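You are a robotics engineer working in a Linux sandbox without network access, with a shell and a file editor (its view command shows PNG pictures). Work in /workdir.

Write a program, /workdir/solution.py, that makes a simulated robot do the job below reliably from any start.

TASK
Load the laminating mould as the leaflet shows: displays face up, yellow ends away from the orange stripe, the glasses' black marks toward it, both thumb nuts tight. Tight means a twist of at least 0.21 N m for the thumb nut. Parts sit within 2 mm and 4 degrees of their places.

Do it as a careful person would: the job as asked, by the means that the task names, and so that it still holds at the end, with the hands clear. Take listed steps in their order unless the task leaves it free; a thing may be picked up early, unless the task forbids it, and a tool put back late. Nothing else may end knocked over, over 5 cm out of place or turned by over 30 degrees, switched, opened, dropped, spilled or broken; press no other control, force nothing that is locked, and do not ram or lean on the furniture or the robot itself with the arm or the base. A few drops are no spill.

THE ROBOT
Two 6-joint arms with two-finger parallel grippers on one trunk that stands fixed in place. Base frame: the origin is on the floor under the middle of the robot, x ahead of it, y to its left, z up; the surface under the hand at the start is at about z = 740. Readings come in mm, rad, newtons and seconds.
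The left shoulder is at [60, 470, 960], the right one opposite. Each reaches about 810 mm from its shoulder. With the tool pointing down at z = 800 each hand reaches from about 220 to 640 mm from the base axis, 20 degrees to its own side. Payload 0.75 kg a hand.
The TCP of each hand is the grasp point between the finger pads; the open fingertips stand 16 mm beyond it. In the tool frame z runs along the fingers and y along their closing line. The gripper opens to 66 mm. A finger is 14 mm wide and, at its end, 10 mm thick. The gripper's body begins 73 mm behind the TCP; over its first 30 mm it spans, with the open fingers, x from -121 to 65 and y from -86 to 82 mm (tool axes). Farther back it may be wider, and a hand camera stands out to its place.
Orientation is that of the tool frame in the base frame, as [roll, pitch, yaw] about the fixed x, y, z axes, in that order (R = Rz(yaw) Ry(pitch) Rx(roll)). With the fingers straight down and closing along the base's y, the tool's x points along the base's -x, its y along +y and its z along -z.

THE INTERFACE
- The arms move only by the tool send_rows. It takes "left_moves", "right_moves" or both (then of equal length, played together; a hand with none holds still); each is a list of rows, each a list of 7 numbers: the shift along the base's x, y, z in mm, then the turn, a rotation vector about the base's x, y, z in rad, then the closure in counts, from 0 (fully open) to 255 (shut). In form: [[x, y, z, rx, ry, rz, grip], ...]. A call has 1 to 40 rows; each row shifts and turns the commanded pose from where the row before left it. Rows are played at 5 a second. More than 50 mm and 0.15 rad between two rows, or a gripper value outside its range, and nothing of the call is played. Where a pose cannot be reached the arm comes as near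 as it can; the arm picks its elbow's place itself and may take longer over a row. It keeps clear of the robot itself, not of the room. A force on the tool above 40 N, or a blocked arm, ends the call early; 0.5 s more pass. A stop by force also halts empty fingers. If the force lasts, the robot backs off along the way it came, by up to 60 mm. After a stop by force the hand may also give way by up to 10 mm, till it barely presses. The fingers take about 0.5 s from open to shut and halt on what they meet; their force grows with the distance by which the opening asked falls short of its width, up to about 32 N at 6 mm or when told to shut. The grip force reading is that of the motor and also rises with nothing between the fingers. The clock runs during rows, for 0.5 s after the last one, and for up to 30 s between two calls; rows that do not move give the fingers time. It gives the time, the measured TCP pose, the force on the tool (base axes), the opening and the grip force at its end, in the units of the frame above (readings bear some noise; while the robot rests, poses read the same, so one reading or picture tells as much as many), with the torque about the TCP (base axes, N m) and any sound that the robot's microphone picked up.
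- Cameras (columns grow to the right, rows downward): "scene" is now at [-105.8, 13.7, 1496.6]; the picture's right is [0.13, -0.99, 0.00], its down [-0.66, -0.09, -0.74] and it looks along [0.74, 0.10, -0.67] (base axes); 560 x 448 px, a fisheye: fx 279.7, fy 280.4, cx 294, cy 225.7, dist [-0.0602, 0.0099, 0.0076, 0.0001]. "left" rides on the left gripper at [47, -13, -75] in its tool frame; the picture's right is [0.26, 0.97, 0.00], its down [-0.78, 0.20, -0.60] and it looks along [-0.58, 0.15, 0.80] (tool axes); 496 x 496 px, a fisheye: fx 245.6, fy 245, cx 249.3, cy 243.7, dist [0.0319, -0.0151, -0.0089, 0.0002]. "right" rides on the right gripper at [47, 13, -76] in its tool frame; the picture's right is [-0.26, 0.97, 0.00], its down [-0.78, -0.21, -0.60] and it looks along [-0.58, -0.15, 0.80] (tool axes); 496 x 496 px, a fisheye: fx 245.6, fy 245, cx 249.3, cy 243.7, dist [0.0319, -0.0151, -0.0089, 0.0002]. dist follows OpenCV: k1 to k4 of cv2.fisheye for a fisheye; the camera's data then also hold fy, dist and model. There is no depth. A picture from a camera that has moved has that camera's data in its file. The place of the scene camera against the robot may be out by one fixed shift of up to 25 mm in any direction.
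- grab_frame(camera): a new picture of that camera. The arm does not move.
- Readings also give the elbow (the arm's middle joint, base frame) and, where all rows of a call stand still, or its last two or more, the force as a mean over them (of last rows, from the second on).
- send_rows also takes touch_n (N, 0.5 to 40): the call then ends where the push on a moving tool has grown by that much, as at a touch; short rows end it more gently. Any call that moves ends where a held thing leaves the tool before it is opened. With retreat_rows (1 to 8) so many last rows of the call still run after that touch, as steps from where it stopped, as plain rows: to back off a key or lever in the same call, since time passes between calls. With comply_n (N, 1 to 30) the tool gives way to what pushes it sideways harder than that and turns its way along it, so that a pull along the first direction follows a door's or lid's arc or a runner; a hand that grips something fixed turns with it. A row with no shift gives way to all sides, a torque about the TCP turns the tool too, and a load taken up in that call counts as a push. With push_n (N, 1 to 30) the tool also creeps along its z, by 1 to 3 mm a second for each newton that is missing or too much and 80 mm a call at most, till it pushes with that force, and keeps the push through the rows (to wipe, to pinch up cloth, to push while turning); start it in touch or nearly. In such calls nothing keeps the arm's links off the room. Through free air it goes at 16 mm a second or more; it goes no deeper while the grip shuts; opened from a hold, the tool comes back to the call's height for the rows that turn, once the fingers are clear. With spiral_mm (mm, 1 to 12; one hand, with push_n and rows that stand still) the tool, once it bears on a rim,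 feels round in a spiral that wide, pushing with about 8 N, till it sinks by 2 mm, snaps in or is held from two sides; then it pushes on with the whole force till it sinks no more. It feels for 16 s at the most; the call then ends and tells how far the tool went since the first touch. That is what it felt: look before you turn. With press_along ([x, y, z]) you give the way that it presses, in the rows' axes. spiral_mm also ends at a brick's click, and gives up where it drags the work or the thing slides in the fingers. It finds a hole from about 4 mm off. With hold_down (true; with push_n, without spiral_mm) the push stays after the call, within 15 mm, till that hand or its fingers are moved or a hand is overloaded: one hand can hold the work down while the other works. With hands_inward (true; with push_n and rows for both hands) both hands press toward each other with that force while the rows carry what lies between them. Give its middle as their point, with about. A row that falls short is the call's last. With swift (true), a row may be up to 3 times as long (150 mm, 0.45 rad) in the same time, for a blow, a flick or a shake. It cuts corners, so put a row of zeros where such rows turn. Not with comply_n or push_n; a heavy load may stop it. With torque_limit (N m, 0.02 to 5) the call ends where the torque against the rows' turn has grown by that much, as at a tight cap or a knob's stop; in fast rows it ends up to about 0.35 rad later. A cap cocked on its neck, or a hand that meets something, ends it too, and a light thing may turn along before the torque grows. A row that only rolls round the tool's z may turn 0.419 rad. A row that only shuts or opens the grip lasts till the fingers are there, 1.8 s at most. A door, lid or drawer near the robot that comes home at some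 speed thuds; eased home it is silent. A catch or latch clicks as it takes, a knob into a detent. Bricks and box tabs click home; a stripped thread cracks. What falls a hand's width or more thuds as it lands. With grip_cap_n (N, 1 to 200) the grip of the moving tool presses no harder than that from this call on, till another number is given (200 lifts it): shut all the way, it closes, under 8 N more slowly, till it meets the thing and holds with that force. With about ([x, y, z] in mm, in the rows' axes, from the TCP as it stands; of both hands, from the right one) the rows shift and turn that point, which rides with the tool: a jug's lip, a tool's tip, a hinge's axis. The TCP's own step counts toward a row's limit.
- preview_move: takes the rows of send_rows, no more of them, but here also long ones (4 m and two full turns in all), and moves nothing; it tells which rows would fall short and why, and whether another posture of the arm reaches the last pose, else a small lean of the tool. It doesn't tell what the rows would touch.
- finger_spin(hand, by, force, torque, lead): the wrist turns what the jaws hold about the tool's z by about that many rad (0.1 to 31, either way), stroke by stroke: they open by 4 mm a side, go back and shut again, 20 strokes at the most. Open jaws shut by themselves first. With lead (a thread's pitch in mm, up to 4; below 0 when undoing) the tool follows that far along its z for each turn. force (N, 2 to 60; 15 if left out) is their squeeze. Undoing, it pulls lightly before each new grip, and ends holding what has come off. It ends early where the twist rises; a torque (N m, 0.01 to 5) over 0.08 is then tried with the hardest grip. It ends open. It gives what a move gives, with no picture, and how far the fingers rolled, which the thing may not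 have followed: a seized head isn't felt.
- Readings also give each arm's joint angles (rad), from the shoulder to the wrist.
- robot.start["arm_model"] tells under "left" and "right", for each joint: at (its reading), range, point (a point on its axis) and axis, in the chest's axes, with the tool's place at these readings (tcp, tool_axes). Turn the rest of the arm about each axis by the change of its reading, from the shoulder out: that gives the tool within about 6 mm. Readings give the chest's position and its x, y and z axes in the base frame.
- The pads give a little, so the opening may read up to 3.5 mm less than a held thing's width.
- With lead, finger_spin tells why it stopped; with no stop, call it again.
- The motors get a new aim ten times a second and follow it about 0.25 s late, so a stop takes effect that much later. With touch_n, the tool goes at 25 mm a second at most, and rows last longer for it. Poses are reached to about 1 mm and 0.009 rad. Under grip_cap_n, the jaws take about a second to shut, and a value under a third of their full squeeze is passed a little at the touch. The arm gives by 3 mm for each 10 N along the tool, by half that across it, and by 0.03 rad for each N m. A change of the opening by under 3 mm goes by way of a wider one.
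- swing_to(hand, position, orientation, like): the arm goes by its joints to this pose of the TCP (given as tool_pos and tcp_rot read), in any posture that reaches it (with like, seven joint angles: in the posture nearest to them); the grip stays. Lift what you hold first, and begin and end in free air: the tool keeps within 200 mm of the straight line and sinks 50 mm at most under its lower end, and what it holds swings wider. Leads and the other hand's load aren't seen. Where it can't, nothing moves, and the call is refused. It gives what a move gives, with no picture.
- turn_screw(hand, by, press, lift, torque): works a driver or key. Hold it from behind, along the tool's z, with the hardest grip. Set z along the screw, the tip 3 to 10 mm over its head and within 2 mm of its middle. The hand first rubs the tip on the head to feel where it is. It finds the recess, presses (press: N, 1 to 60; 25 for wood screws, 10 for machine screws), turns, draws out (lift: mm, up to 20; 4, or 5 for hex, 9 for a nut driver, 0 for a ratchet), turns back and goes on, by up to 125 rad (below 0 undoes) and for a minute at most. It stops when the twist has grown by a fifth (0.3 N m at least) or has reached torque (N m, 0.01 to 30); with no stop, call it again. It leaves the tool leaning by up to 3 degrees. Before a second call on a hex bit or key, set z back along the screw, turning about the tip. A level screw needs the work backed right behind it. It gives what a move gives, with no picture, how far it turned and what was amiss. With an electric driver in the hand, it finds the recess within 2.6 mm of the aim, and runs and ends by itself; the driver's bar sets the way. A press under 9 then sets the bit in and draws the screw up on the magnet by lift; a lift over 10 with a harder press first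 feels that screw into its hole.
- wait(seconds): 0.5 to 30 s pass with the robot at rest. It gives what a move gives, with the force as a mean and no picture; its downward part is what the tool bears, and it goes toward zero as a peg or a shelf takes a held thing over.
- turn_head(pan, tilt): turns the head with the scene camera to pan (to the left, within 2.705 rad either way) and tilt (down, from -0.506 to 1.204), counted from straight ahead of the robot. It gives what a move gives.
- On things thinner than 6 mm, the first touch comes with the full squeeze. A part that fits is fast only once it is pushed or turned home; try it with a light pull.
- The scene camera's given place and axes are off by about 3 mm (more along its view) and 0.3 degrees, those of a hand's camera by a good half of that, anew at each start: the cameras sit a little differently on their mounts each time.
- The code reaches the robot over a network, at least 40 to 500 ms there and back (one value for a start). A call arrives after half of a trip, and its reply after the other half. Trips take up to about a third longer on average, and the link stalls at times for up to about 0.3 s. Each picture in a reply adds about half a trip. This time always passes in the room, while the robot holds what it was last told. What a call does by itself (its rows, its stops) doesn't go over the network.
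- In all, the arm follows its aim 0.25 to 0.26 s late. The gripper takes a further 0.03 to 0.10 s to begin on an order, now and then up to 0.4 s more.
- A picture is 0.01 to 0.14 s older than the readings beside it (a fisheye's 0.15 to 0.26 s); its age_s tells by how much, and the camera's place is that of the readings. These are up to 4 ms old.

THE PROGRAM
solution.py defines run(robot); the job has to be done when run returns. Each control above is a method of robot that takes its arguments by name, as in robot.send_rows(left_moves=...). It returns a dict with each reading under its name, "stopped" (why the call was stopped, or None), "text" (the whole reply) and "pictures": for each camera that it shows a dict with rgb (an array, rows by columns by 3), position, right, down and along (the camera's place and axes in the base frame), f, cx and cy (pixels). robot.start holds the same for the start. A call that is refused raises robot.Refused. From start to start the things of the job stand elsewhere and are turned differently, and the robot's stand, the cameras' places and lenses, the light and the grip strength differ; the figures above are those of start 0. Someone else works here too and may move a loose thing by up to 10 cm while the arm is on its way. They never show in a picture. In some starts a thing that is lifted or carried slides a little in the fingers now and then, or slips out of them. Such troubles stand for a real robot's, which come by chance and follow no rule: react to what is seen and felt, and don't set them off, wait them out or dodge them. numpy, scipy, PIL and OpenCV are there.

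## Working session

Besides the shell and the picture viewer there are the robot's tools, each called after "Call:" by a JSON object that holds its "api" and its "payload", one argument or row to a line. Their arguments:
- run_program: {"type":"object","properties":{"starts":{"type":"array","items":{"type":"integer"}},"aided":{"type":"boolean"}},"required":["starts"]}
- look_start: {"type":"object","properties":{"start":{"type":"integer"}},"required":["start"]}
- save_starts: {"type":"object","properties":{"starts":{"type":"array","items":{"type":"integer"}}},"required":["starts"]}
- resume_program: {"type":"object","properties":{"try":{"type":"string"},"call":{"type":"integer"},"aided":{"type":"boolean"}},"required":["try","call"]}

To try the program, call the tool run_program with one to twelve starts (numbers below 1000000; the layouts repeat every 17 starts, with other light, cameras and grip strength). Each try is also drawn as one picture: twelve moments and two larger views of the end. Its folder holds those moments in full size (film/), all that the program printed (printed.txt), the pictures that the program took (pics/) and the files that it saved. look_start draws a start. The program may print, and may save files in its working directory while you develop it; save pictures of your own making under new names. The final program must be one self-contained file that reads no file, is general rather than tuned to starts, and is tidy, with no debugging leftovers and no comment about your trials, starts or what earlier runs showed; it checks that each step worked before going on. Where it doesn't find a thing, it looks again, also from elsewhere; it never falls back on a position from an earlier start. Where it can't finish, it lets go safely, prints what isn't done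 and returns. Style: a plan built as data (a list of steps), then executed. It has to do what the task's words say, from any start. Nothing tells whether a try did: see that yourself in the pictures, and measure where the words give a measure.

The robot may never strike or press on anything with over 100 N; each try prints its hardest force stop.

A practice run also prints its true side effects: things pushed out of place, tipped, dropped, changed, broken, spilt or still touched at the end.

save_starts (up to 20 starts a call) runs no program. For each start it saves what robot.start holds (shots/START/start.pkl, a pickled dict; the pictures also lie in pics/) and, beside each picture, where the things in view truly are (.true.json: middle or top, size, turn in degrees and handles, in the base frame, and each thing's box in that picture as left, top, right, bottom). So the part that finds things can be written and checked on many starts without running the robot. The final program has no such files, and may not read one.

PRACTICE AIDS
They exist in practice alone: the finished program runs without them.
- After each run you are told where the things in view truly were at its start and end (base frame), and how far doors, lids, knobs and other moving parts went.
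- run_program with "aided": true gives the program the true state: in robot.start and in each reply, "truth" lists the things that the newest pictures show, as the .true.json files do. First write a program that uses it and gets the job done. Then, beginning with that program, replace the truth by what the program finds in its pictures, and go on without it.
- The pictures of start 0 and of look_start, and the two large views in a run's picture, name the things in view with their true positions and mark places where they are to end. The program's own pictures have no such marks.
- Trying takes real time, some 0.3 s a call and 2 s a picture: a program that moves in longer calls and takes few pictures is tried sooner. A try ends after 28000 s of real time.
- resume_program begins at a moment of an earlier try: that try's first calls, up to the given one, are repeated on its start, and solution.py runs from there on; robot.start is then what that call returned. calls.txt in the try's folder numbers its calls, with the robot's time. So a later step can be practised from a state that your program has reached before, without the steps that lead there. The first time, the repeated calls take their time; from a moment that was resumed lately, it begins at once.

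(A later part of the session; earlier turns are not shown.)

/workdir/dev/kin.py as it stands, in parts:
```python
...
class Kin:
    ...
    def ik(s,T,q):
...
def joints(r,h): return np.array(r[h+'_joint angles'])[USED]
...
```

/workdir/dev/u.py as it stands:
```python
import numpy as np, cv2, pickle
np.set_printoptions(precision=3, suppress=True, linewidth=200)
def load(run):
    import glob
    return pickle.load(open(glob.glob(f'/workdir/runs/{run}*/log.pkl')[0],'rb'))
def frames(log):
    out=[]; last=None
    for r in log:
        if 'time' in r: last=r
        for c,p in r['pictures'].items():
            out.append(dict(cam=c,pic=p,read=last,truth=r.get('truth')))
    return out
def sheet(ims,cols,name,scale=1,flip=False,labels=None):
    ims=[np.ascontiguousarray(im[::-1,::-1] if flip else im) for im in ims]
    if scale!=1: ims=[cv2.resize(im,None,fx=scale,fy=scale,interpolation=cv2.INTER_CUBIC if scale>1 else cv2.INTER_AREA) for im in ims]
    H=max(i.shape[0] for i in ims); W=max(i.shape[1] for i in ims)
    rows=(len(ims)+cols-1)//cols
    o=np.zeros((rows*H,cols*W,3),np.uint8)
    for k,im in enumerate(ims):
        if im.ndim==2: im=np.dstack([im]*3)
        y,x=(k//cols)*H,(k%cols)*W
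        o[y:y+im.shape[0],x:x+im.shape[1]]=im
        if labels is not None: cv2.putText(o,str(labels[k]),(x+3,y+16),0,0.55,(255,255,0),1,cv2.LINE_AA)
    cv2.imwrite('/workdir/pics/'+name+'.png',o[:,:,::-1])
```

View /workdir/pics/a.png

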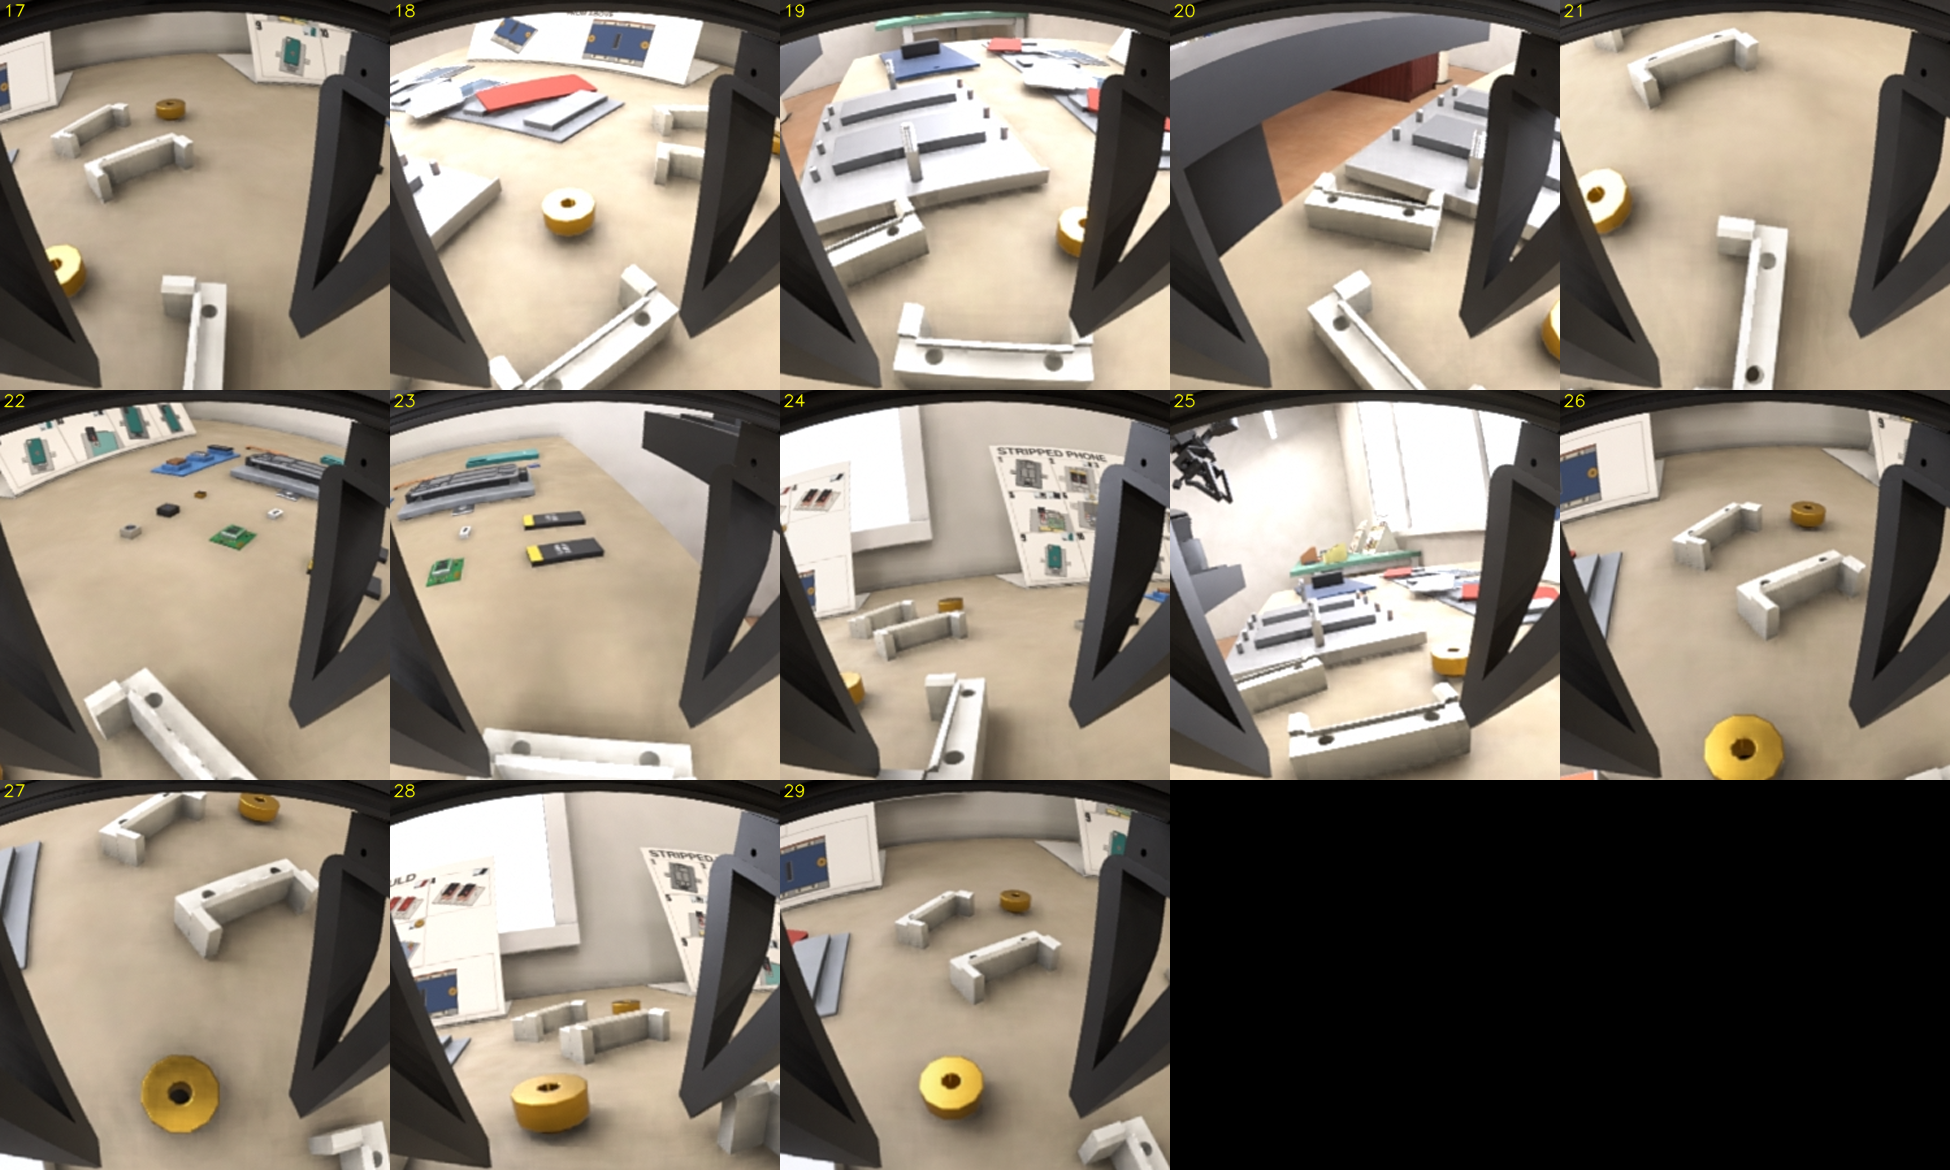

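```bash
cd /workdir/dev; python3 -c "
from u import *; from kin import *
l=load('005'); k=Kin(l[0],'right')
prev=None
for i,r in enumerate(l[:80]):
    m=[t['centre'] for t in r.get('truth',[]) if t['name']=='laminating mould']
    if m and m!=prev: print(i,m,r.get('tag')); prev=m
    if 'cmd' in r and 14<i<42: print(i,r['stopped'],r['cmd'][1][:3,3],r['left_tool_pos'],r['left_ft_force'])
rows=[]
for r in l:
    if r.get('tag')=='fric':
        T=r['cmd'][1]; qr=joints(r,'right'); qc,_=k.ik(T,qr); rows.append(np.r_[qc,qr])
rows=np.array(rows); rows=(rows-np.r_[rows[0,:6],rows[0,:6]])*1000
im=np.full((6*130,1000,3),255,np.uint8)
for j in range(6):
    for c,col in ((0,(255,0,0)),(6,(0,0,255))):
        pts=np.c_[np.arange(len(rows))*10+10,j*130+65-rows[:,j+c]*1.1].astype(np.int32)
        cv2.polylines(im,[pts],False,col,1,cv2.LINE_AA)
cv2.imwrite('../pics/c.png',im)
"
```

```text
0 [[376.0, 135.0, 766.0]] None
15 None [380. 135. 830.] [379.8, 136.4, 830.9] [-0.8, -0.1, 1.0]
17 None [380. 135. 900.] [382.4, 137.5, 894.2] [3.1, -3.8, -1.2]
18 None [381. 405. 850.] [381.5, 403.8, 854.2] [-0.1, -0.4, 0.0]
20 None [381. 405. 810.] [379.9, 408.5, 812.1] [4.0, -0.1, -1.5]
22 None [381. 405. 810.] [378.4, 406.6, 814.8] [-3.6, -0.3, 0.6]
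24 None [381. 330. 800.] [381.0, 331.4, 806.4] [-1.5, 1.6, 0.0]
26 None [320. 405. 790.] [323.1, 405.5, 798.1] [2.8, 0.5, -1.8]
28 None [400. 405. 850.] [319.7, 404.1, 795.9] [0.3, 0.0, -1.2]
29 stopped in row 6 (left hand): the force on the tool passed its limit at 49 N (the readings are from after the stop); the commanded pose is now the measured one [537. 432. 800.] [415.0, 418.8, 767.5] [-0.4, 0.4, 4.7]
31 None [600. 370. 810.] [474.1, 360.4, 779.6] [-3.1, 0.6, 2.3]
33 [[368.0, 110.0, 766.0]] None
33 None [533. 211. 800.] [430.3, 226.7, 773.0] [2.4, 12.7, 7.2]
35 [[343.0, 99.0, 766.0]] None
35 None [533. 211. 800.] [431.0, 206.2, 776.7] [10.4, 1.3, 0.7]
37 [[342.0, 100.0, 766.0]] None
37 None [500. 300. 850.] [371.4, 287.3, 813.4] [1.0, 0.2, -3.3]
39 None [ 330.  400. 1000.] [211.3, 387.0, 973.8] [2.7, -0.9, 0.4]
40 None [ 367. -129.  850.] [211.2, 387.2, 973.5] [2.1, -0.1, 0.5]
41 None [ 367. -129.  790.] [211.0, 387.3, 973.3] [2.1, -0.9, 0.4]
```

View /workdir/pics/c.png

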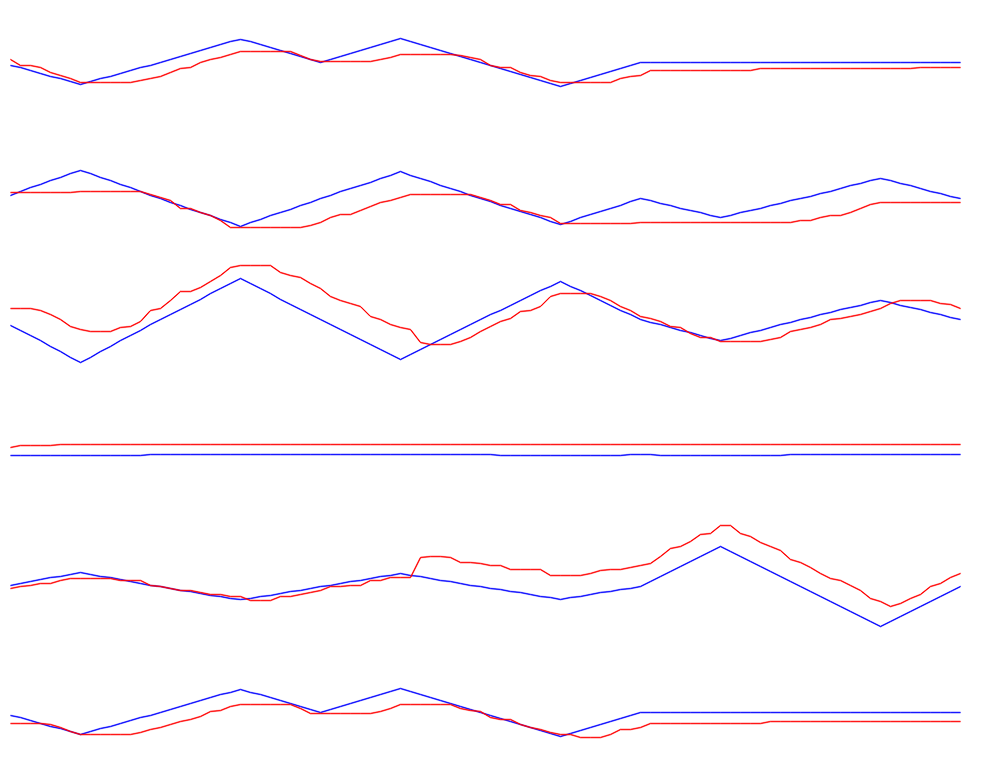

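```bash
cd /workdir/dev; python3 -c "
from u import *; from kin import *
l=load('005'); k=Kin(l[0],'right')
def sh(r,h): 
    t=r['text'].split('\n'); print(' | '.join(x for x in t if not x.startswith(('chest','head','left' if h=='right' else 'right_'))))
for i in (26,28): sh(l[i],'left')
f=[r for r in l if r.get('tag')=='fric']
for r in f[39:43]: sh(r,'right')
l=load('004')
sh(l[8],'left')
"
```

```text
time: 39.6 | left_tool_pos: [323.1, 405.5, 798.1] | left_tcp_rot: [-3.138, 0.408, -3.139] | left_ft_force: [2.8, 0.5, -1.8] | left_mean force: [2.59, 0.23, -0.76] | left_moment: [-0.03, 0.02, -0.05] | left_finger_gap: 65.7 | left_grip_force: 0.1 | left_joint angles: [0.34, 0.056, 0.0, 2.677, -1.405, 0.133, 1.721] | left_elbow: [134.5, 443.5, 1254.5] | left joints allow a turn about the tool's z of: [3.142, -1.396]
time: 40.6 | left_tool_pos: [319.7, 404.1, 795.9] | left_tcp_rot: [-3.141, 0.386, -3.14] | left_ft_force: [0.3, 0.0, -1.2] | left_moment: [0.04, 0.01, 0.0] | left_finger_gap: 65.7 | left_grip_force: 0.1 | left_joint angles: [0.342, 0.054, 0.0, 2.677, -1.239, 0.134, 1.557] | left_elbow: [134.5, 443.5, 1254.5] | left hand out of reach, approached as far as the arm can: row 1 (row 1: the arm can't take that pose from this posture; short by 22.0 mm and 0.087 rad) | left joints allow a turn about the tool's z of: [4.538, -1.571]
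time: 158.7 | right_tool_pos: [347.8, -196.6, 900.9] | right_tcp_rot: [3.138, -0.01, 3.139] | right_ft_force: [-2.8, -3.2, 0.5] | right_moment: [0.05, -0.02, 0.07] | right_finger_gap: 65.7 | right_grip_force: 0.2 | right_joint angles: [0.757, 0.246, 0.0, 1.791, 0.01, 1.108, 0.756] | right_elbow: [155.3, -381.9, 1236.6] | right joints allow a turn about the tool's z of: [2.269, -3.84] | stops so far: 1, the hardest at 49 N
time: 159.6 | right_tool_pos: [347.9, -196.1, 901.2] | right_tcp_rot: [3.137, -0.008, 3.139] | right_ft_force: [-1.2, -0.7, 0.4] | right_moment: [-0.03, 0.06, 0.04] | right_finger_gap: 65.7 | right_grip_force: 0.1 | right_joint angles: [0.757, 0.248, 0.0, 1.789, 0.01, 1.108, 0.756] | right_elbow: [155.3, -381.9, 1236.6] | right joints allow a turn about the tool's z of: [2.269, -3.665] | stops so far: 1, the hardest at 49 N
time: 161.4 | right_tool_pos: [348.9, -194.8, 905.8] | right_tcp_rot: [3.139, -0.012, 3.141] | right_ft_force: [-2.8, -2.8, -0.7] | right_moment: [0.03, -0.04, -0.01] | right_finger_gap: 65.7 | right_grip_force: 0.1 | right_joint angles: [0.757, 0.248, 0.0, 1.777, 0.01, 1.126, 0.756] | right_elbow: [155.3, -381.9, 1236.6] | right joints allow a turn about the tool's z of: [2.269, -3.665] | stops so far: 1, the hardest at 49 N
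time: 162.2 | right_tool_pos: [349.0, -194.8, 906.0] | right_tcp_rot: [3.139, -0.01, 3.141] | right_ft_force: [-2.6, -1.7, -0.2] | right_moment: [0.02, 0.03, -0.01] | right_finger_gap: 65.7 | right_grip_force: 0.1 | right_joint angles: [0.757, 0.248, 0.0, 1.775, 0.01, 1.127, 0.756] | right_elbow: [155.3, -381.9, 1236.6] | right joints allow a turn about the tool's z of: [2.269, -3.665] | stops so far: 1, the hardest at 49 N
time: 11.2 | left_tool_pos: [677.2, 116.2, 912.7] | left_tcp_rot: [3.133, 0.751, 3.132] | left_ft_force: [-1.8, 1.9, 1.4] | left_moment: [0.03, -0.07, 0.03] | left_finger_gap: 66.0 | left_grip_force: 0.1 | left_joint angles: [0.635, 1.189, 0.0, 0.239, -0.469, 1.119, 0.707] | left_elbow: [302.0, 293.1, 1017.5] | left hand out of reach, approached as far as the arm can: row 1 (row 1: joint 2 at its end (1 is at the shoulder); short by 7.0 mm and 0.0 rad) | left joints allow a turn about the tool's z of: [3.665, -2.269]
```

```bash
cd /workdir
cd dev; python3 -c "
from u import *; from kin import *
l=load('005')
F=frames(l)[3:]
g=lambda im:(255*(im/255.)**0.5).astype(np.uint8)
sheet([g(F[i]['pic']['rgb']) for i in (0,3,6,30,33,36)],3,'a',1.3,False)
sheet([F[i]['pic']['rgb'] for i in (8,9,11)],3,'b',1.2,True)
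"
```

```text
(no output)
```

View /workdir/pics/a.png

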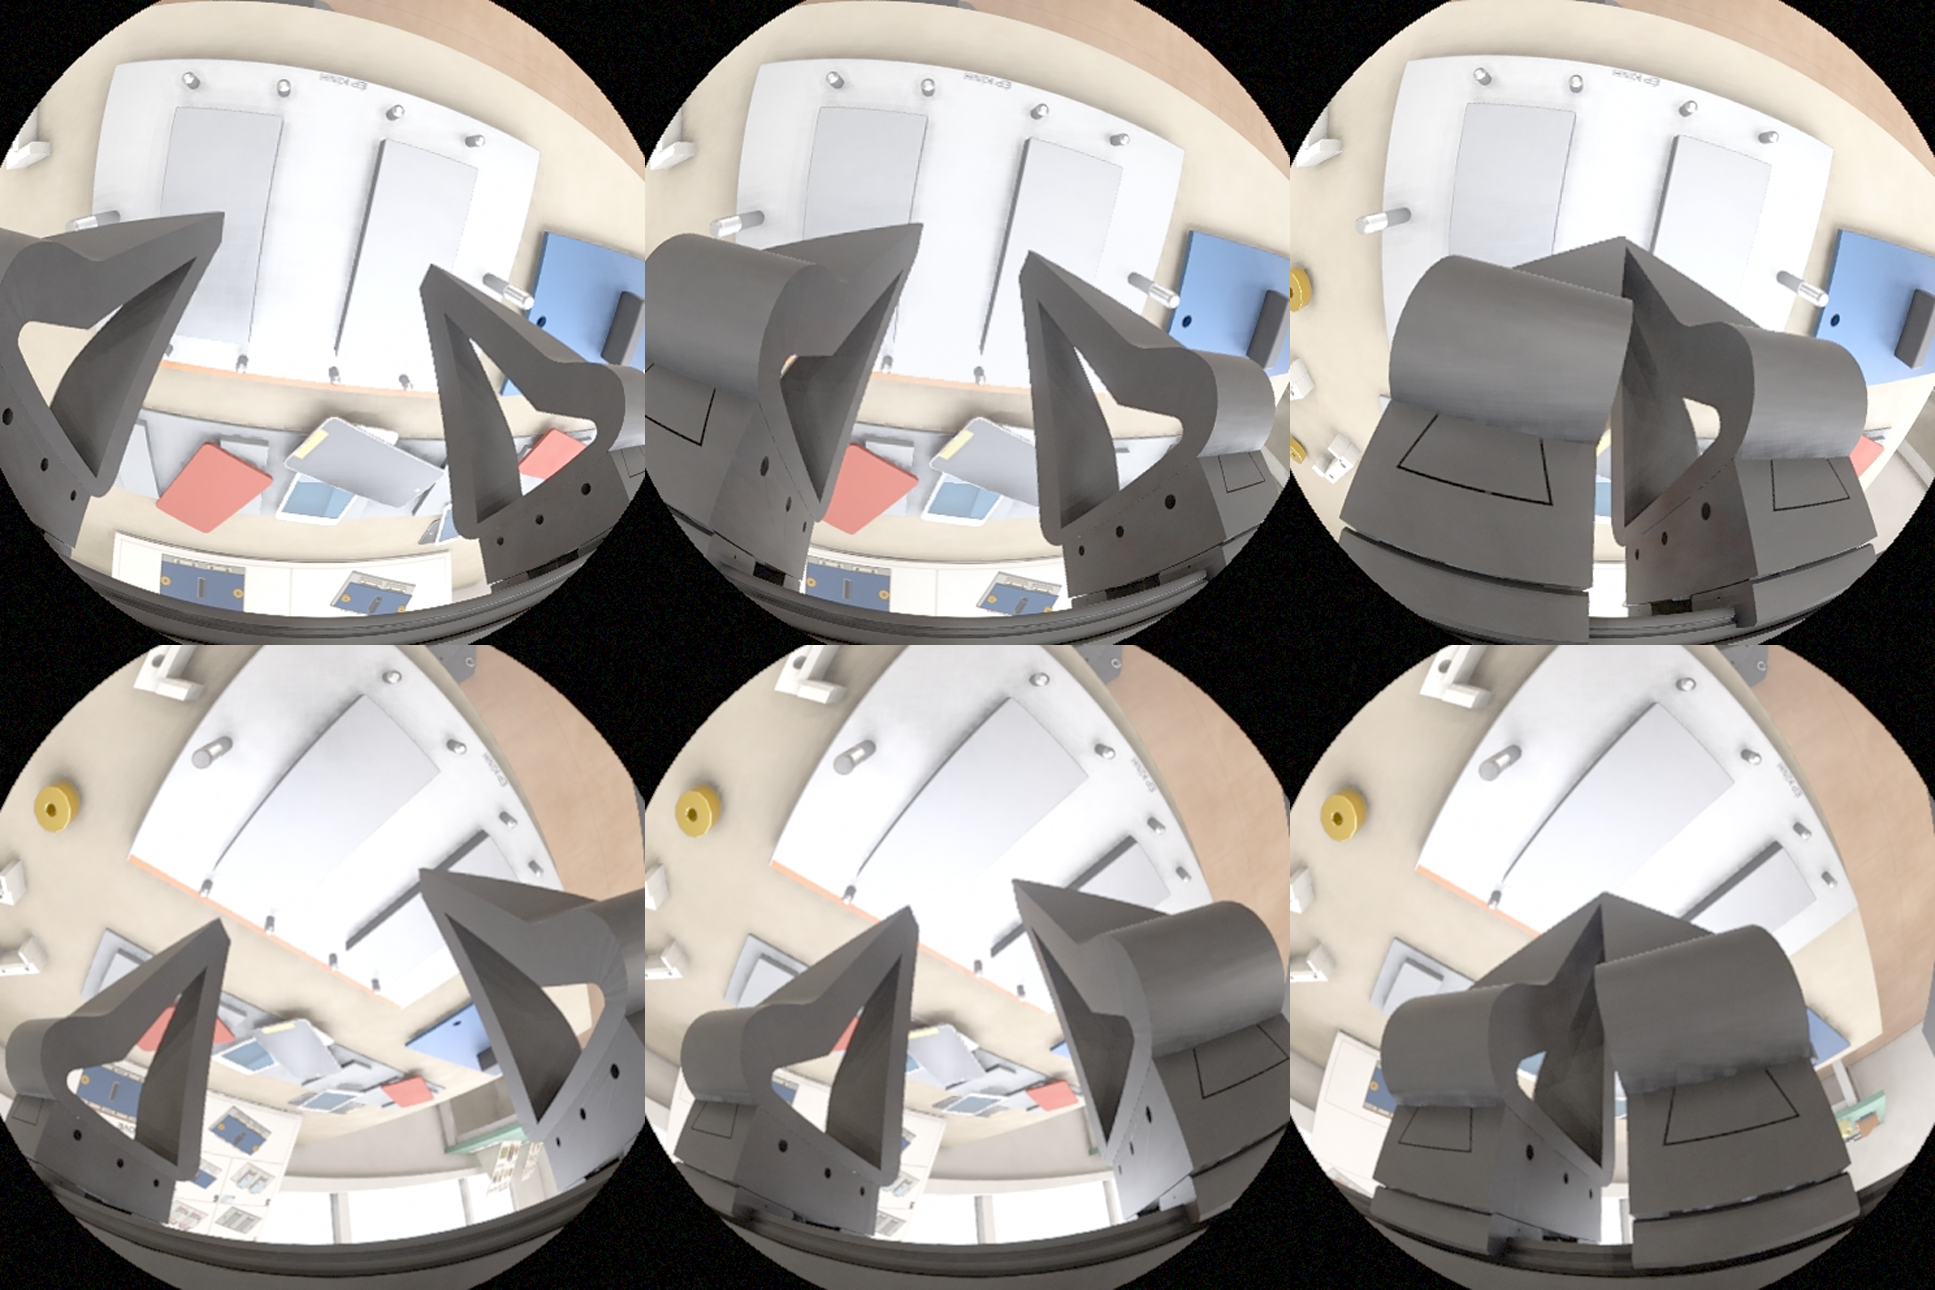

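View /workdir/pics/b.png

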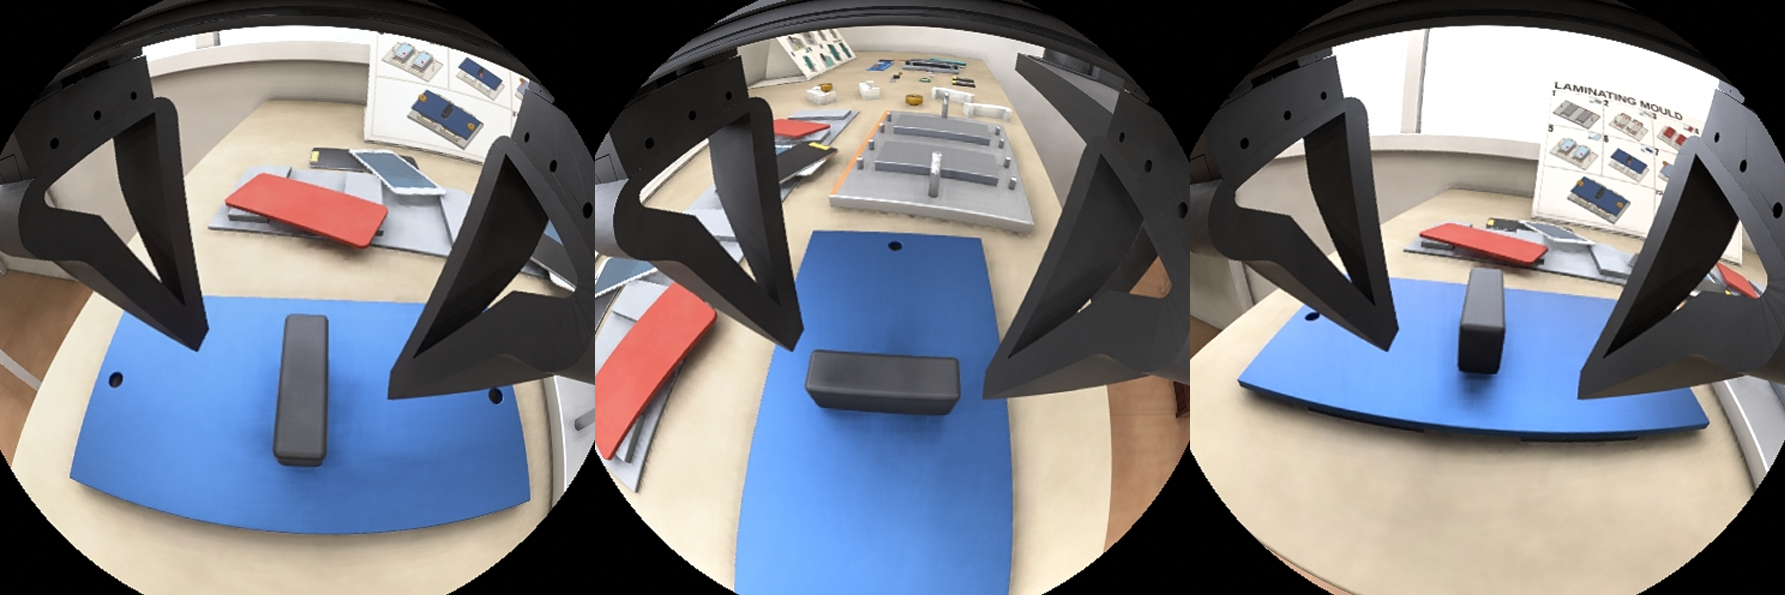

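```bash
cd /workdir; mkdir -p src; cat > src/10_math.py <<'EOF'
import itertools
from dataclasses import dataclass, field

import cv2
import numpy as np
from scipy.spatial.transform import Rotation

TABLE = 740.0
HANDS = ("left", "right")
DOWN = np.diag([-1.0, 1.0, -1.0])


# ---------------------------------------------------------------- rigid motions

def rot(v):
    return cv2.Rodrigues(np.array(v, float))[0]


def rotvec(R):
    return Rotation.from_matrix(R).as_rotvec()


def pose(R=None, p=(0, 0, 0)):
    T = np.eye(4)
    if R is not None:
        T[:3, :3] = R
    T[:3, 3] = p
    return T


def shift(x=0.0, y=0.0, z=0.0):
    return pose(None, (x, y, z))


def flat(x, y, z, yaw=0.0):
    return pose(rot((0, 0, yaw)), (x, y, z))


def inv(T):
    return pose(T[:3, :3].T, -T[:3, :3].T @ T[:3, 3])


def apply(T, points):
    return np.asarray(points, float) @ T[:3, :3].T + T[:3, 3]


def nudge(d):
    """The pose made of the shift d[:3] and the turn d[3:]."""
    return pose(rot(d[3:]), d[:3])


def between(A, B):
    """The d for which A @ nudge(d) is B."""
    D = inv(A) @ B
    return np.r_[D[:3, 3], rotvec(D[:3, :3])]


def adjoint(T):
    """Carries a small nudge of the frame T over to the frame in which T is given."""
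    R = T[:3, :3]
    return np.block([[R, np.cross(T[:3, 3], R.T).T], [np.zeros((3, 3)), R]])


def yaw_of(T):
    return np.arctan2(T[1, 0], T[0, 0])


def tilt_of(T):
    return np.arccos(np.clip(T[2, 2], -1, 1))


def wrap(angle):
    return (angle + np.pi) % (2 * np.pi) - np.pi


def unit(v):
    return v / np.maximum(np.linalg.norm(v, axis=-1, keepdims=True), 1e-9)


def norm(v):
    return np.linalg.norm(v, axis=-1)


def spread(mm, degrees):
    """Covariance of a pose from its standard deviations."""
    return np.diag(np.r_[np.ones(3) * mm, np.radians(np.ones(3) * degrees)] ** 2)

EOF
cat > src/20_solids.py <<'EOF'

# ---------------------------------------------------------------- solid models

def rect(x0, x1, y0, y1):
    return np.array([[x0, y0], [x1, y0], [x1, y1], [x0, y1]], float)


def disc(x, y, radius, sides=16):
    a = np.arange(sides) * 2 * np.pi / sides
    return np.c_[x + radius * np.cos(a), y + radius * np.sin(a)]


def rounded(hx, hy, radius, steps=4, x=0.0, y=0.0):
    """Outline of a rectangle with round corners, anticlockwise."""
    points = []
    for k, (sx, sy) in enumerate(((1, 1), (-1, 1), (-1, -1), (1, -1))):
        for a in (k + np.arange(steps + 1) / steps) * np.pi / 2:
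            points.append([x + sx * (hx - radius) + radius * np.cos(a),
                           y + sy * (hy - radius) + radius * np.sin(a)])
    return np.array(points)


def at_height(outline, z):
    return np.c_[outline, np.full(len(outline), float(z))]


class Solid:
    """A convex body between two outlines. Its edges are (from, to, normal, normal, outline only, cue)."""

    def __init__(self, low, z0, z1, high=None, edges="top side foot", cue=None):
        a, b = at_height(low, z0), at_height(low if high is None else high, z1)
        a2, b2 = np.roll(a, -1, 0), np.roll(b, -1, 0)
        sides = unit(np.cross(b2 - a, b - a2))
        sides *= np.sign(((a - np.r_[a, b].mean(0)) * sides).sum(1))[:, None]
        up = np.array([0, 0, 1.0])
        self.points = np.r_[a, b]
        normals = np.r_[sides, [up, -up]]
        self.planes = np.c_[normals, (self.points @ normals.T).max(0)]
        self.edges = []
        for i, n in enumerate(sides):
            if "top" in edges or "rim" in edges:
                self.edges.append((b[i], b2[i], up, n, "rim" in edges, cue))
            if "foot" in edges:
                self.edges.append((a[i], a2[i], -up, n, False, cue))
            if "side" in edges:
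                self.edges.append((a[i], b[i], sides[i - 1], n, sides[i - 1] @ n > 0.6, cue))


def drawn(outline, z, cue=None, sides=None):
    """Edges of a mark on a level face."""
    p, up = at_height(outline, z), np.array([0, 0, 1.0])
    return [(p[i], p[(i + 1) % len(p)], up, up, False, cue) for i in sides or range(len(p))]


class Shape:
    """Solids and marks, with sample points along their edges."""

    def __init__(self, solids, marks=(), step=2.0, counts=None):
        self.solids = solids
        self.planes = np.vstack([s.planes for s in solids])
        self.starts = np.cumsum([0] + [len(s.planes) for s in solids[:-1]])
        self.corners = np.vstack([s.points for s in solids])
        edges = [e for s in solids for e in s.edges] + list(marks)
        if not edges:
            return
        a, b, n1, n2, outline = (np.array([e[k] for e in edges]) for k in range(5))
        self.counts = np.ceil(norm(b - a) / step).astype(int) if counts is None else counts
        self.edge = np.repeat(np.arange(len(edges)), self.counts)
        t = np.concatenate([(np.arange(n) + 0.5) / n for n in self.counts])
        i = self.edge
        self.points = a[i] + t[:, None] * (b - a)[i]
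        self.along = unit(b - a)[i]
        self.length = (norm(b - a) / self.counts)[i]
        self.n1, self.n2, self.outline = n1[i], n2[i], outline[i]
        self.cue = np.array([np.zeros(3) if e[5] is None else e[5] for e in edges], float)[i]
        self.marked = (self.n1 * self.n2).sum(1) > 0.9999
        self.outward = np.where(self.marked[:, None], np.cross(self.along, self.n1), self.n1 + self.n2)
        self.real = self.marked | ((self.depth(self.points + 0.2 * self.n1 - 0.1 * self.n2 * ~self.outline[:, None]) < 0)
                                   & (self.depth(self.points + 0.2 * self.n2 - 0.1 * self.n1 * ~self.outline[:, None]) < 0))
        self.real &= self.marked | self.outline | (self.depth(self.points + 0.2 * self.n1 + 0.1 * self.n2) < 0) & (
            self.depth(self.points + 0.2 * self.n2 + 0.1 * self.n1) < 0) & ~self.seam()

    def seam(self):
        """Marks the samples where a face runs on into the next solid."""
        return ((self.depth(self.points + 0.2 * self.n1 - 0.2 * self.n2) > 0)
                | (self.depth(self.points + 0.2 * self.n2 - 0.2 * self.n1) > 0))

    def depth(self, points):
        """How far each point lies inside the body (negative outside)."""
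        out = points @ self.planes[:, :3].T - self.planes[:, 3]
        return -np.maximum.reduceat(out, self.starts, axis=1).min(1)

    def hides(self, eye, points, margin=-0.1):
        """Whether the body, grown by the margin, lies between the eye and each point."""
        room = self.planes[:, 3] + margin - self.planes[:, :3] @ eye
        slope = (points - eye) @ self.planes[:, :3].T
        t = room / np.where(np.abs(slope) < 1e-9, 1e-9, slope)
        enter = np.maximum.reduceat(np.where(slope < 0, t, 0), self.starts, axis=1)
        leave = np.minimum.reduceat(np.where(slope >= 0, t, 1), self.starts, axis=1)
        return (enter < np.minimum(leave, 1)).any(1)

    def visible(self, eye):
        """Indices of the edge samples that face the eye and that the body itself does not hide."""
        sight = unit(eye - self.points)
        f1, f2 = (sight * self.n1).sum(1), (sight * self.n2).sum(1)
        i = np.flatnonzero(self.real & np.where(self.outline, f1 * f2 < 0, (f1 > 0) | (f2 > 0)))
        return i[~self.hides(eye, self.points[i])]

EOF
cat > src/30_view.py <<'EOF'

# ---------------------------------------------------------------- pictures

class View:
    """One picture, with its lens and the pose of its camera."""

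    def __init__(self, picture):
        self.rgb = np.asarray(picture["rgb"])
        self.f = np.array([picture["f"], picture["fy"]], float)
        self.c = np.array([picture["cx"], picture["cy"]], float)
        self.k = np.array(picture["dist"], float)
        axes = np.array([picture["right"], picture["down"], picture["along"]]).T
        self.T = pose(Rotation.from_matrix(axes).as_matrix(), picture["position"])
        self.image = cv2.GaussianBlur(self.rgb.astype(np.float32), (0, 0), 0.6)
        lit = cv2.convexHull(cv2.findNonZero(cv2.medianBlur((self.rgb.max(2) > 40).astype(np.uint8), 5)))
        self.clear = np.zeros(self.rgb.shape[:2], np.uint8)
        cv2.circle(self.clear, tuple(int(v) for v in self.c), int(norm(lit[:, 0] - self.c).max()) - 4, 1, -1)
        self.clear[:3] = self.clear[-3:] = self.clear[:, :3] = self.clear[:, -3:] = 0

    def bend(self, angle):
        a = angle * angle
        return angle * (1 + a * (self.k[0] + a * (self.k[1] + a * (self.k[2] + a * self.k[3]))))

    def project(self, points):
        """Pixels of points that are given in the camera's frame."""
        r = np.maximum(np.hypot(points[..., 0], points[..., 1]), 1e-9)
        scale = self.bend(np.minimum(np.arctan2(r, points[..., 2]), 1.45)) / r
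        return points[..., :2] * scale[..., None] * self.f + self.c

    def rays(self, pixels):
        m = (np.asarray(pixels, float) - self.c) / self.f
        r = np.maximum(norm(m), 1e-9)
        angles = np.linspace(0, 1.45, 300)
        angle = np.interp(r, self.bend(angles), angles)
        return np.concatenate([m * (np.sin(angle) / r)[..., None], np.cos(angle)[..., None]], -1)

    def sample(self, pixels, image=None):
        grid = pixels.reshape(len(pixels), -1, 2).astype(np.float32)
        values = cv2.remap(self.image if image is None else image, grid, None, cv2.INTER_LINEAR)
        return values.reshape(pixels.shape[:-1] + values.shape[2:])

    def shows(self, pixels):
        h, w = self.clear.shape
        ij = np.rint(pixels).astype(int)
        return self.clear[np.clip(ij[..., 1], 0, h - 1), np.clip(ij[..., 0], 0, w - 1)] > 0

EOF
cat > dev/build.py <<'EOF'
import glob,sys
parts=[open(f).read() for f in sorted(glob.glob('/workdir/src/[0-8]*.py'))]
open('/workdir/dev/lib.py','w').write(''.join(parts))
if len(sys.argv)>1:
    open('/workdir/solution.py','w').write(''.join(parts)+''.join(open(f).read() for f in sys.argv[1:]))
EOF
cat > dev/ba.py <<'EOF'
from u import *
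from lib import *
def darkmask(v):
    d=(cv2.GaussianBlur(v.rgb,(0,0),1.5).max(2)<105).astype(np.uint8)
    d=cv2.morphologyEx(d,cv2.MORPH_OPEN,np.ones((7,7),np.uint8))
    n,lab=cv2.connectedComponents(d); keep=np.isin(lab,[lab[490,250],lab[2,2],lab[2,-2],lab[-2,2],lab[300,10],lab[350,485]])&(d>0)
    v.clear[cv2.dilate(keep.astype(np.uint8),np.ones((9,9),np.uint8))>0]=0
def match(v,S,T,R,occ=(),minresp=3):
    """T: object in camera"""
    eye=inv(T)[:3,3]; i=S.visible(eye)
    for O,TO in occ:
        i=i[~O.hides(inv(TO)[:3,3],apply(inv(TO)@T,S.points[i]),0)]
    P=apply(T,S.points[i]); u=v.project(P); t=v.project(P+0.1*S.along[i]@T[:3,:3].T)-u
    ok=v.shows(u)&(norm(t)>0.03); i,u,t=i[ok],u[ok],unit(t[ok])
    if len(i)<3: return i,u,u,np.zeros(len(i))
    n=np.c_[-t[:,1],t[:,0]]
    s=np.arange(-R-0.5,R+0.51,0.25)
    prof=sum(v.sample(u[:,None]+s[None,:,None]*n[:,None]+k*t[:,None]) for k in (-1,0,1))/3
    g=norm(prof[:,4:]-prof[:,:-4])/1.73; s=s[2:-2]
    pk=np.zeros_like(g,bool); pk[:,1:-1]=(g[:,1:-1]>=g[:,:-2])&(g[:,1:-1]>g[:,2:])
    sc=np.where(pk,g*np.exp(-0.5*(s/(0.7*R))**2),0); k=np.clip(sc.argmax(1),1,len(s)-2); r=np.arange(len(i))
    a,b,c=g[r,k-1],g[r,k],g[r,k+1]
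    off=s[k]+0.25*np.clip(0.5*(a-c)/np.minimum(a-2*b+c,-1e-6),-1,1)
    w=np.where((sc.max(1)>0)&(b>minresp),b/(b+10),0)
    return i,u+off[:,None]*n,n,w
def bundle(views,Ts,make,par,free,radii,step=2.0,occ=None,fixT=False,priorT=None,verbose=True):
    """make(par)->(solids,marks)"""
    par=dict(par); Ts=[T.copy() for T in Ts]
    for R in radii:
        S=Shape(*make(par),step=step)
        M=[match(v,S,T,R,occ(k,T) if occ else ()) for k,(v,T) in enumerate(zip(views,Ts))]
        for it in range(3):
            S0=Shape(*make(par),counts=S.counts); dS=[]
            for f in free:
                p=dict(par); p[f]+=0.02; dS.append((Shape(*make(p),counts=S.counts).points-S0.points)/0.02)
            nf=len(free); N=nf+6*len(views); H=np.eye(N)*1e-6; H[:nf,:nf]+=np.eye(nf)*0.5; b=np.zeros(N); rs=[]
            for k,(v,T,(i,tg,n,w)) in enumerate(zip(views,Ts,M)):
                if len(i)<3: rs.append(0); continue
                P=S0.points[i]; u=v.project(apply(T,P)); r=((tg-u)*n).sum(1)
                G=np.stack([((v.project(apply(T,P+0.01*e))-u)*n).sum(1)/0.01 for e in np.eye(3)],1)
                J=np.c_[np.array([(G*d[i]).sum(1) for d in dS]).reshape(nf,len(i)).T,G,np.cross(P,G)]
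                ww=w/(1+(r/max(0.35,R/5))**2); idx=np.r_[np.arange(nf),nf+6*k+np.arange(6)]
                H[np.ix_(idx,idx)]+=J.T@(J*ww[:,None]); b[idx]+=J.T@(r*ww); rs.append(np.median(abs(r[w>0])))
                j=idx[nf:]; H[j,j]+=(1e9 if fixT else 1)*np.r_[[0.01]*3,[50]*3]
            d=np.linalg.solve(H,b)
            for f,x in zip(free,d): par[f]+=x
            Ts=[T@nudge(d[nf+6*k:nf+6*k+6]) for k,T in enumerate(Ts)]
    if verbose:
        sd=np.sqrt(np.diag(np.linalg.inv(H)))*0.5
        print({f:'%.2f(%.2f)'%(par[f],s) for f,s in zip(free,sd)}); print(np.round(rs,2))
    return Ts,par
def overlay(v,items,scale=2,crop=None,cols=((255,0,255),(0,255,0),(0,160,255),(255,128,0),(255,0,0),(0,0,255))):
    im=cv2.resize(v.rgb,None,fx=scale,fy=scale,interpolation=cv2.INTER_CUBIC); us=[]
    for k,(S,T) in enumerate(items):
        i=S.visible(inv(T)[:3,3]); u=v.project(apply(T,S.points[i])); u=u[v.shows(u)]; us.append(u)
        for x,y in np.rint((u+0.5)*scale-0.5).astype(int): im[max(y,0):y+1+(scale>2),max(x,0):x+1+(scale>2)]=cols[k%len(cols)]
    if crop:
        c=(us[0].min(0)+us[0].max(0))/2 if len(us[0]) else np.array([248,248]); c=np.clip(c,crop/2,496-crop/2)
        x,y=((c-crop/2)*scale).astype(int); im=im[y:y+int(crop*scale),x:x+int(crop*scale)]
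    return im
def ortho(v,T,x0,x1,y0,y1,z,res):
    X,Y=np.meshgrid(np.arange(x0,x1,res),np.arange(y1,y0,-res))
    u=v.project(apply(T,np.dstack([X,Y,X*0+z])))
    return cv2.remap(v.rgb,u.astype(np.float32),None,cv2.INTER_CUBIC)
def grid(im,x0,x1,y0,y1,res,d=10):
    im=im.copy()
    for x in np.arange(np.ceil(x0/d)*d,x1,d):
        for y in np.arange(np.ceil(y0/d)*d,y1,d):
            cv2.circle(im,(int(round((x-x0)/res)),int(round((y1-y)/res))),2 if x%50==0 and y%50==0 else 1,(255,0,0) if x%50==0 or y%50==0 else (0,200,0),-1)
    return im
EOF
cd dev; python3 build.py; cat > t1.py <<'EOF'
from ba import *
F=frames(load('004'))[9:]+frames(load('005'))[3:4]
V=[View(f['pic']) for f in F]
for v in V: darkmask(v)
W=flat(376,135,740,-np.pi/2)
Ts=[inv(v.T)@W for v in V]
make=lambda p:([Solid(rect(-120,120,-85,85),0,p['h'],edges='top')],[])
Ts2,par=bundle(V,Ts,make,dict(h=10),[],[20,16,12,8,6,4,3,2])
for v,T,T2 in zip(V,Ts,Ts2): print(np.degrees(between(inv(T),inv(T2))[3:]), between(inv(T),inv(T2))[:3])
pickle.dump(Ts2,open('t1.pkl','wb'))
sheet([grid(ortho(V[i],Ts2[i],-130,130,-95,95,10,0.3),-130,130,-95,95,0.3) for i in (20,19,4,10)],2,'a')
EOF
python3 t1.py
```

```text
{}
[0.2  0.17 0.21 0.06 0.15 0.07 0.41 0.15 0.2  0.08 0.1  0.07 0.15 0.17 0.09 0.08 0.15 0.29 0.13 0.16 0.22]
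[-5.446  2.301  3.593] [-11.609 -13.107   2.231]
[-4.834  1.558  3.811] [-6.175 -9.262  4.32 ]
[-0.814  1.005  4.196] [-10.813   5.049   6.361]
[-0.611 -0.765  3.941] [0.224 5.831 5.085]
[ 1.954 -2.803  1.899] [13.776  9.844  7.44 ]
[ 1.259 -2.092  2.889] [8.991 2.231 2.667]
[-1.133 -1.343  1.827] [  0.815 -10.343   5.135]
[ 1.985 -2.838  1.976] [13.1    8.066  7.743]
[-1.657  0.779  4.315] [-10.737   1.839   4.508]
[-2.161 -2.583  2.488] [-0.95  -2.282  1.279]
[-1.135 -3.498  1.78 ] [ 1.709 -3.53   0.232]
[-2.375 -2.096  2.73 ] [-1.919 -1.716  2.094]
[-1.847 -1.861  3.567] [ 0.905 -0.883  4.068]
[  0.453 -10.78   -3.994] [47.569 -0.397 19.736]
[-2.5   -1.522  3.169] [-1.765 -1.244  8.84 ]
[2.304 2.068 4.841] [-9.26   9.868 22.124]
[-3.803 -1.645  3.305] [ 2.845 -4.886  1.414]
[-2.33  -2.695  1.309] [ 8.059 -0.897  4.994]
[2.127 0.362 2.812] [-14.14    3.883   1.834]
[-4.221  0.186  5.   ] [-9.312 -7.276 -1.564]
[-5.83  -1.316  2.358] [  2.923 -13.154   5.416]
```

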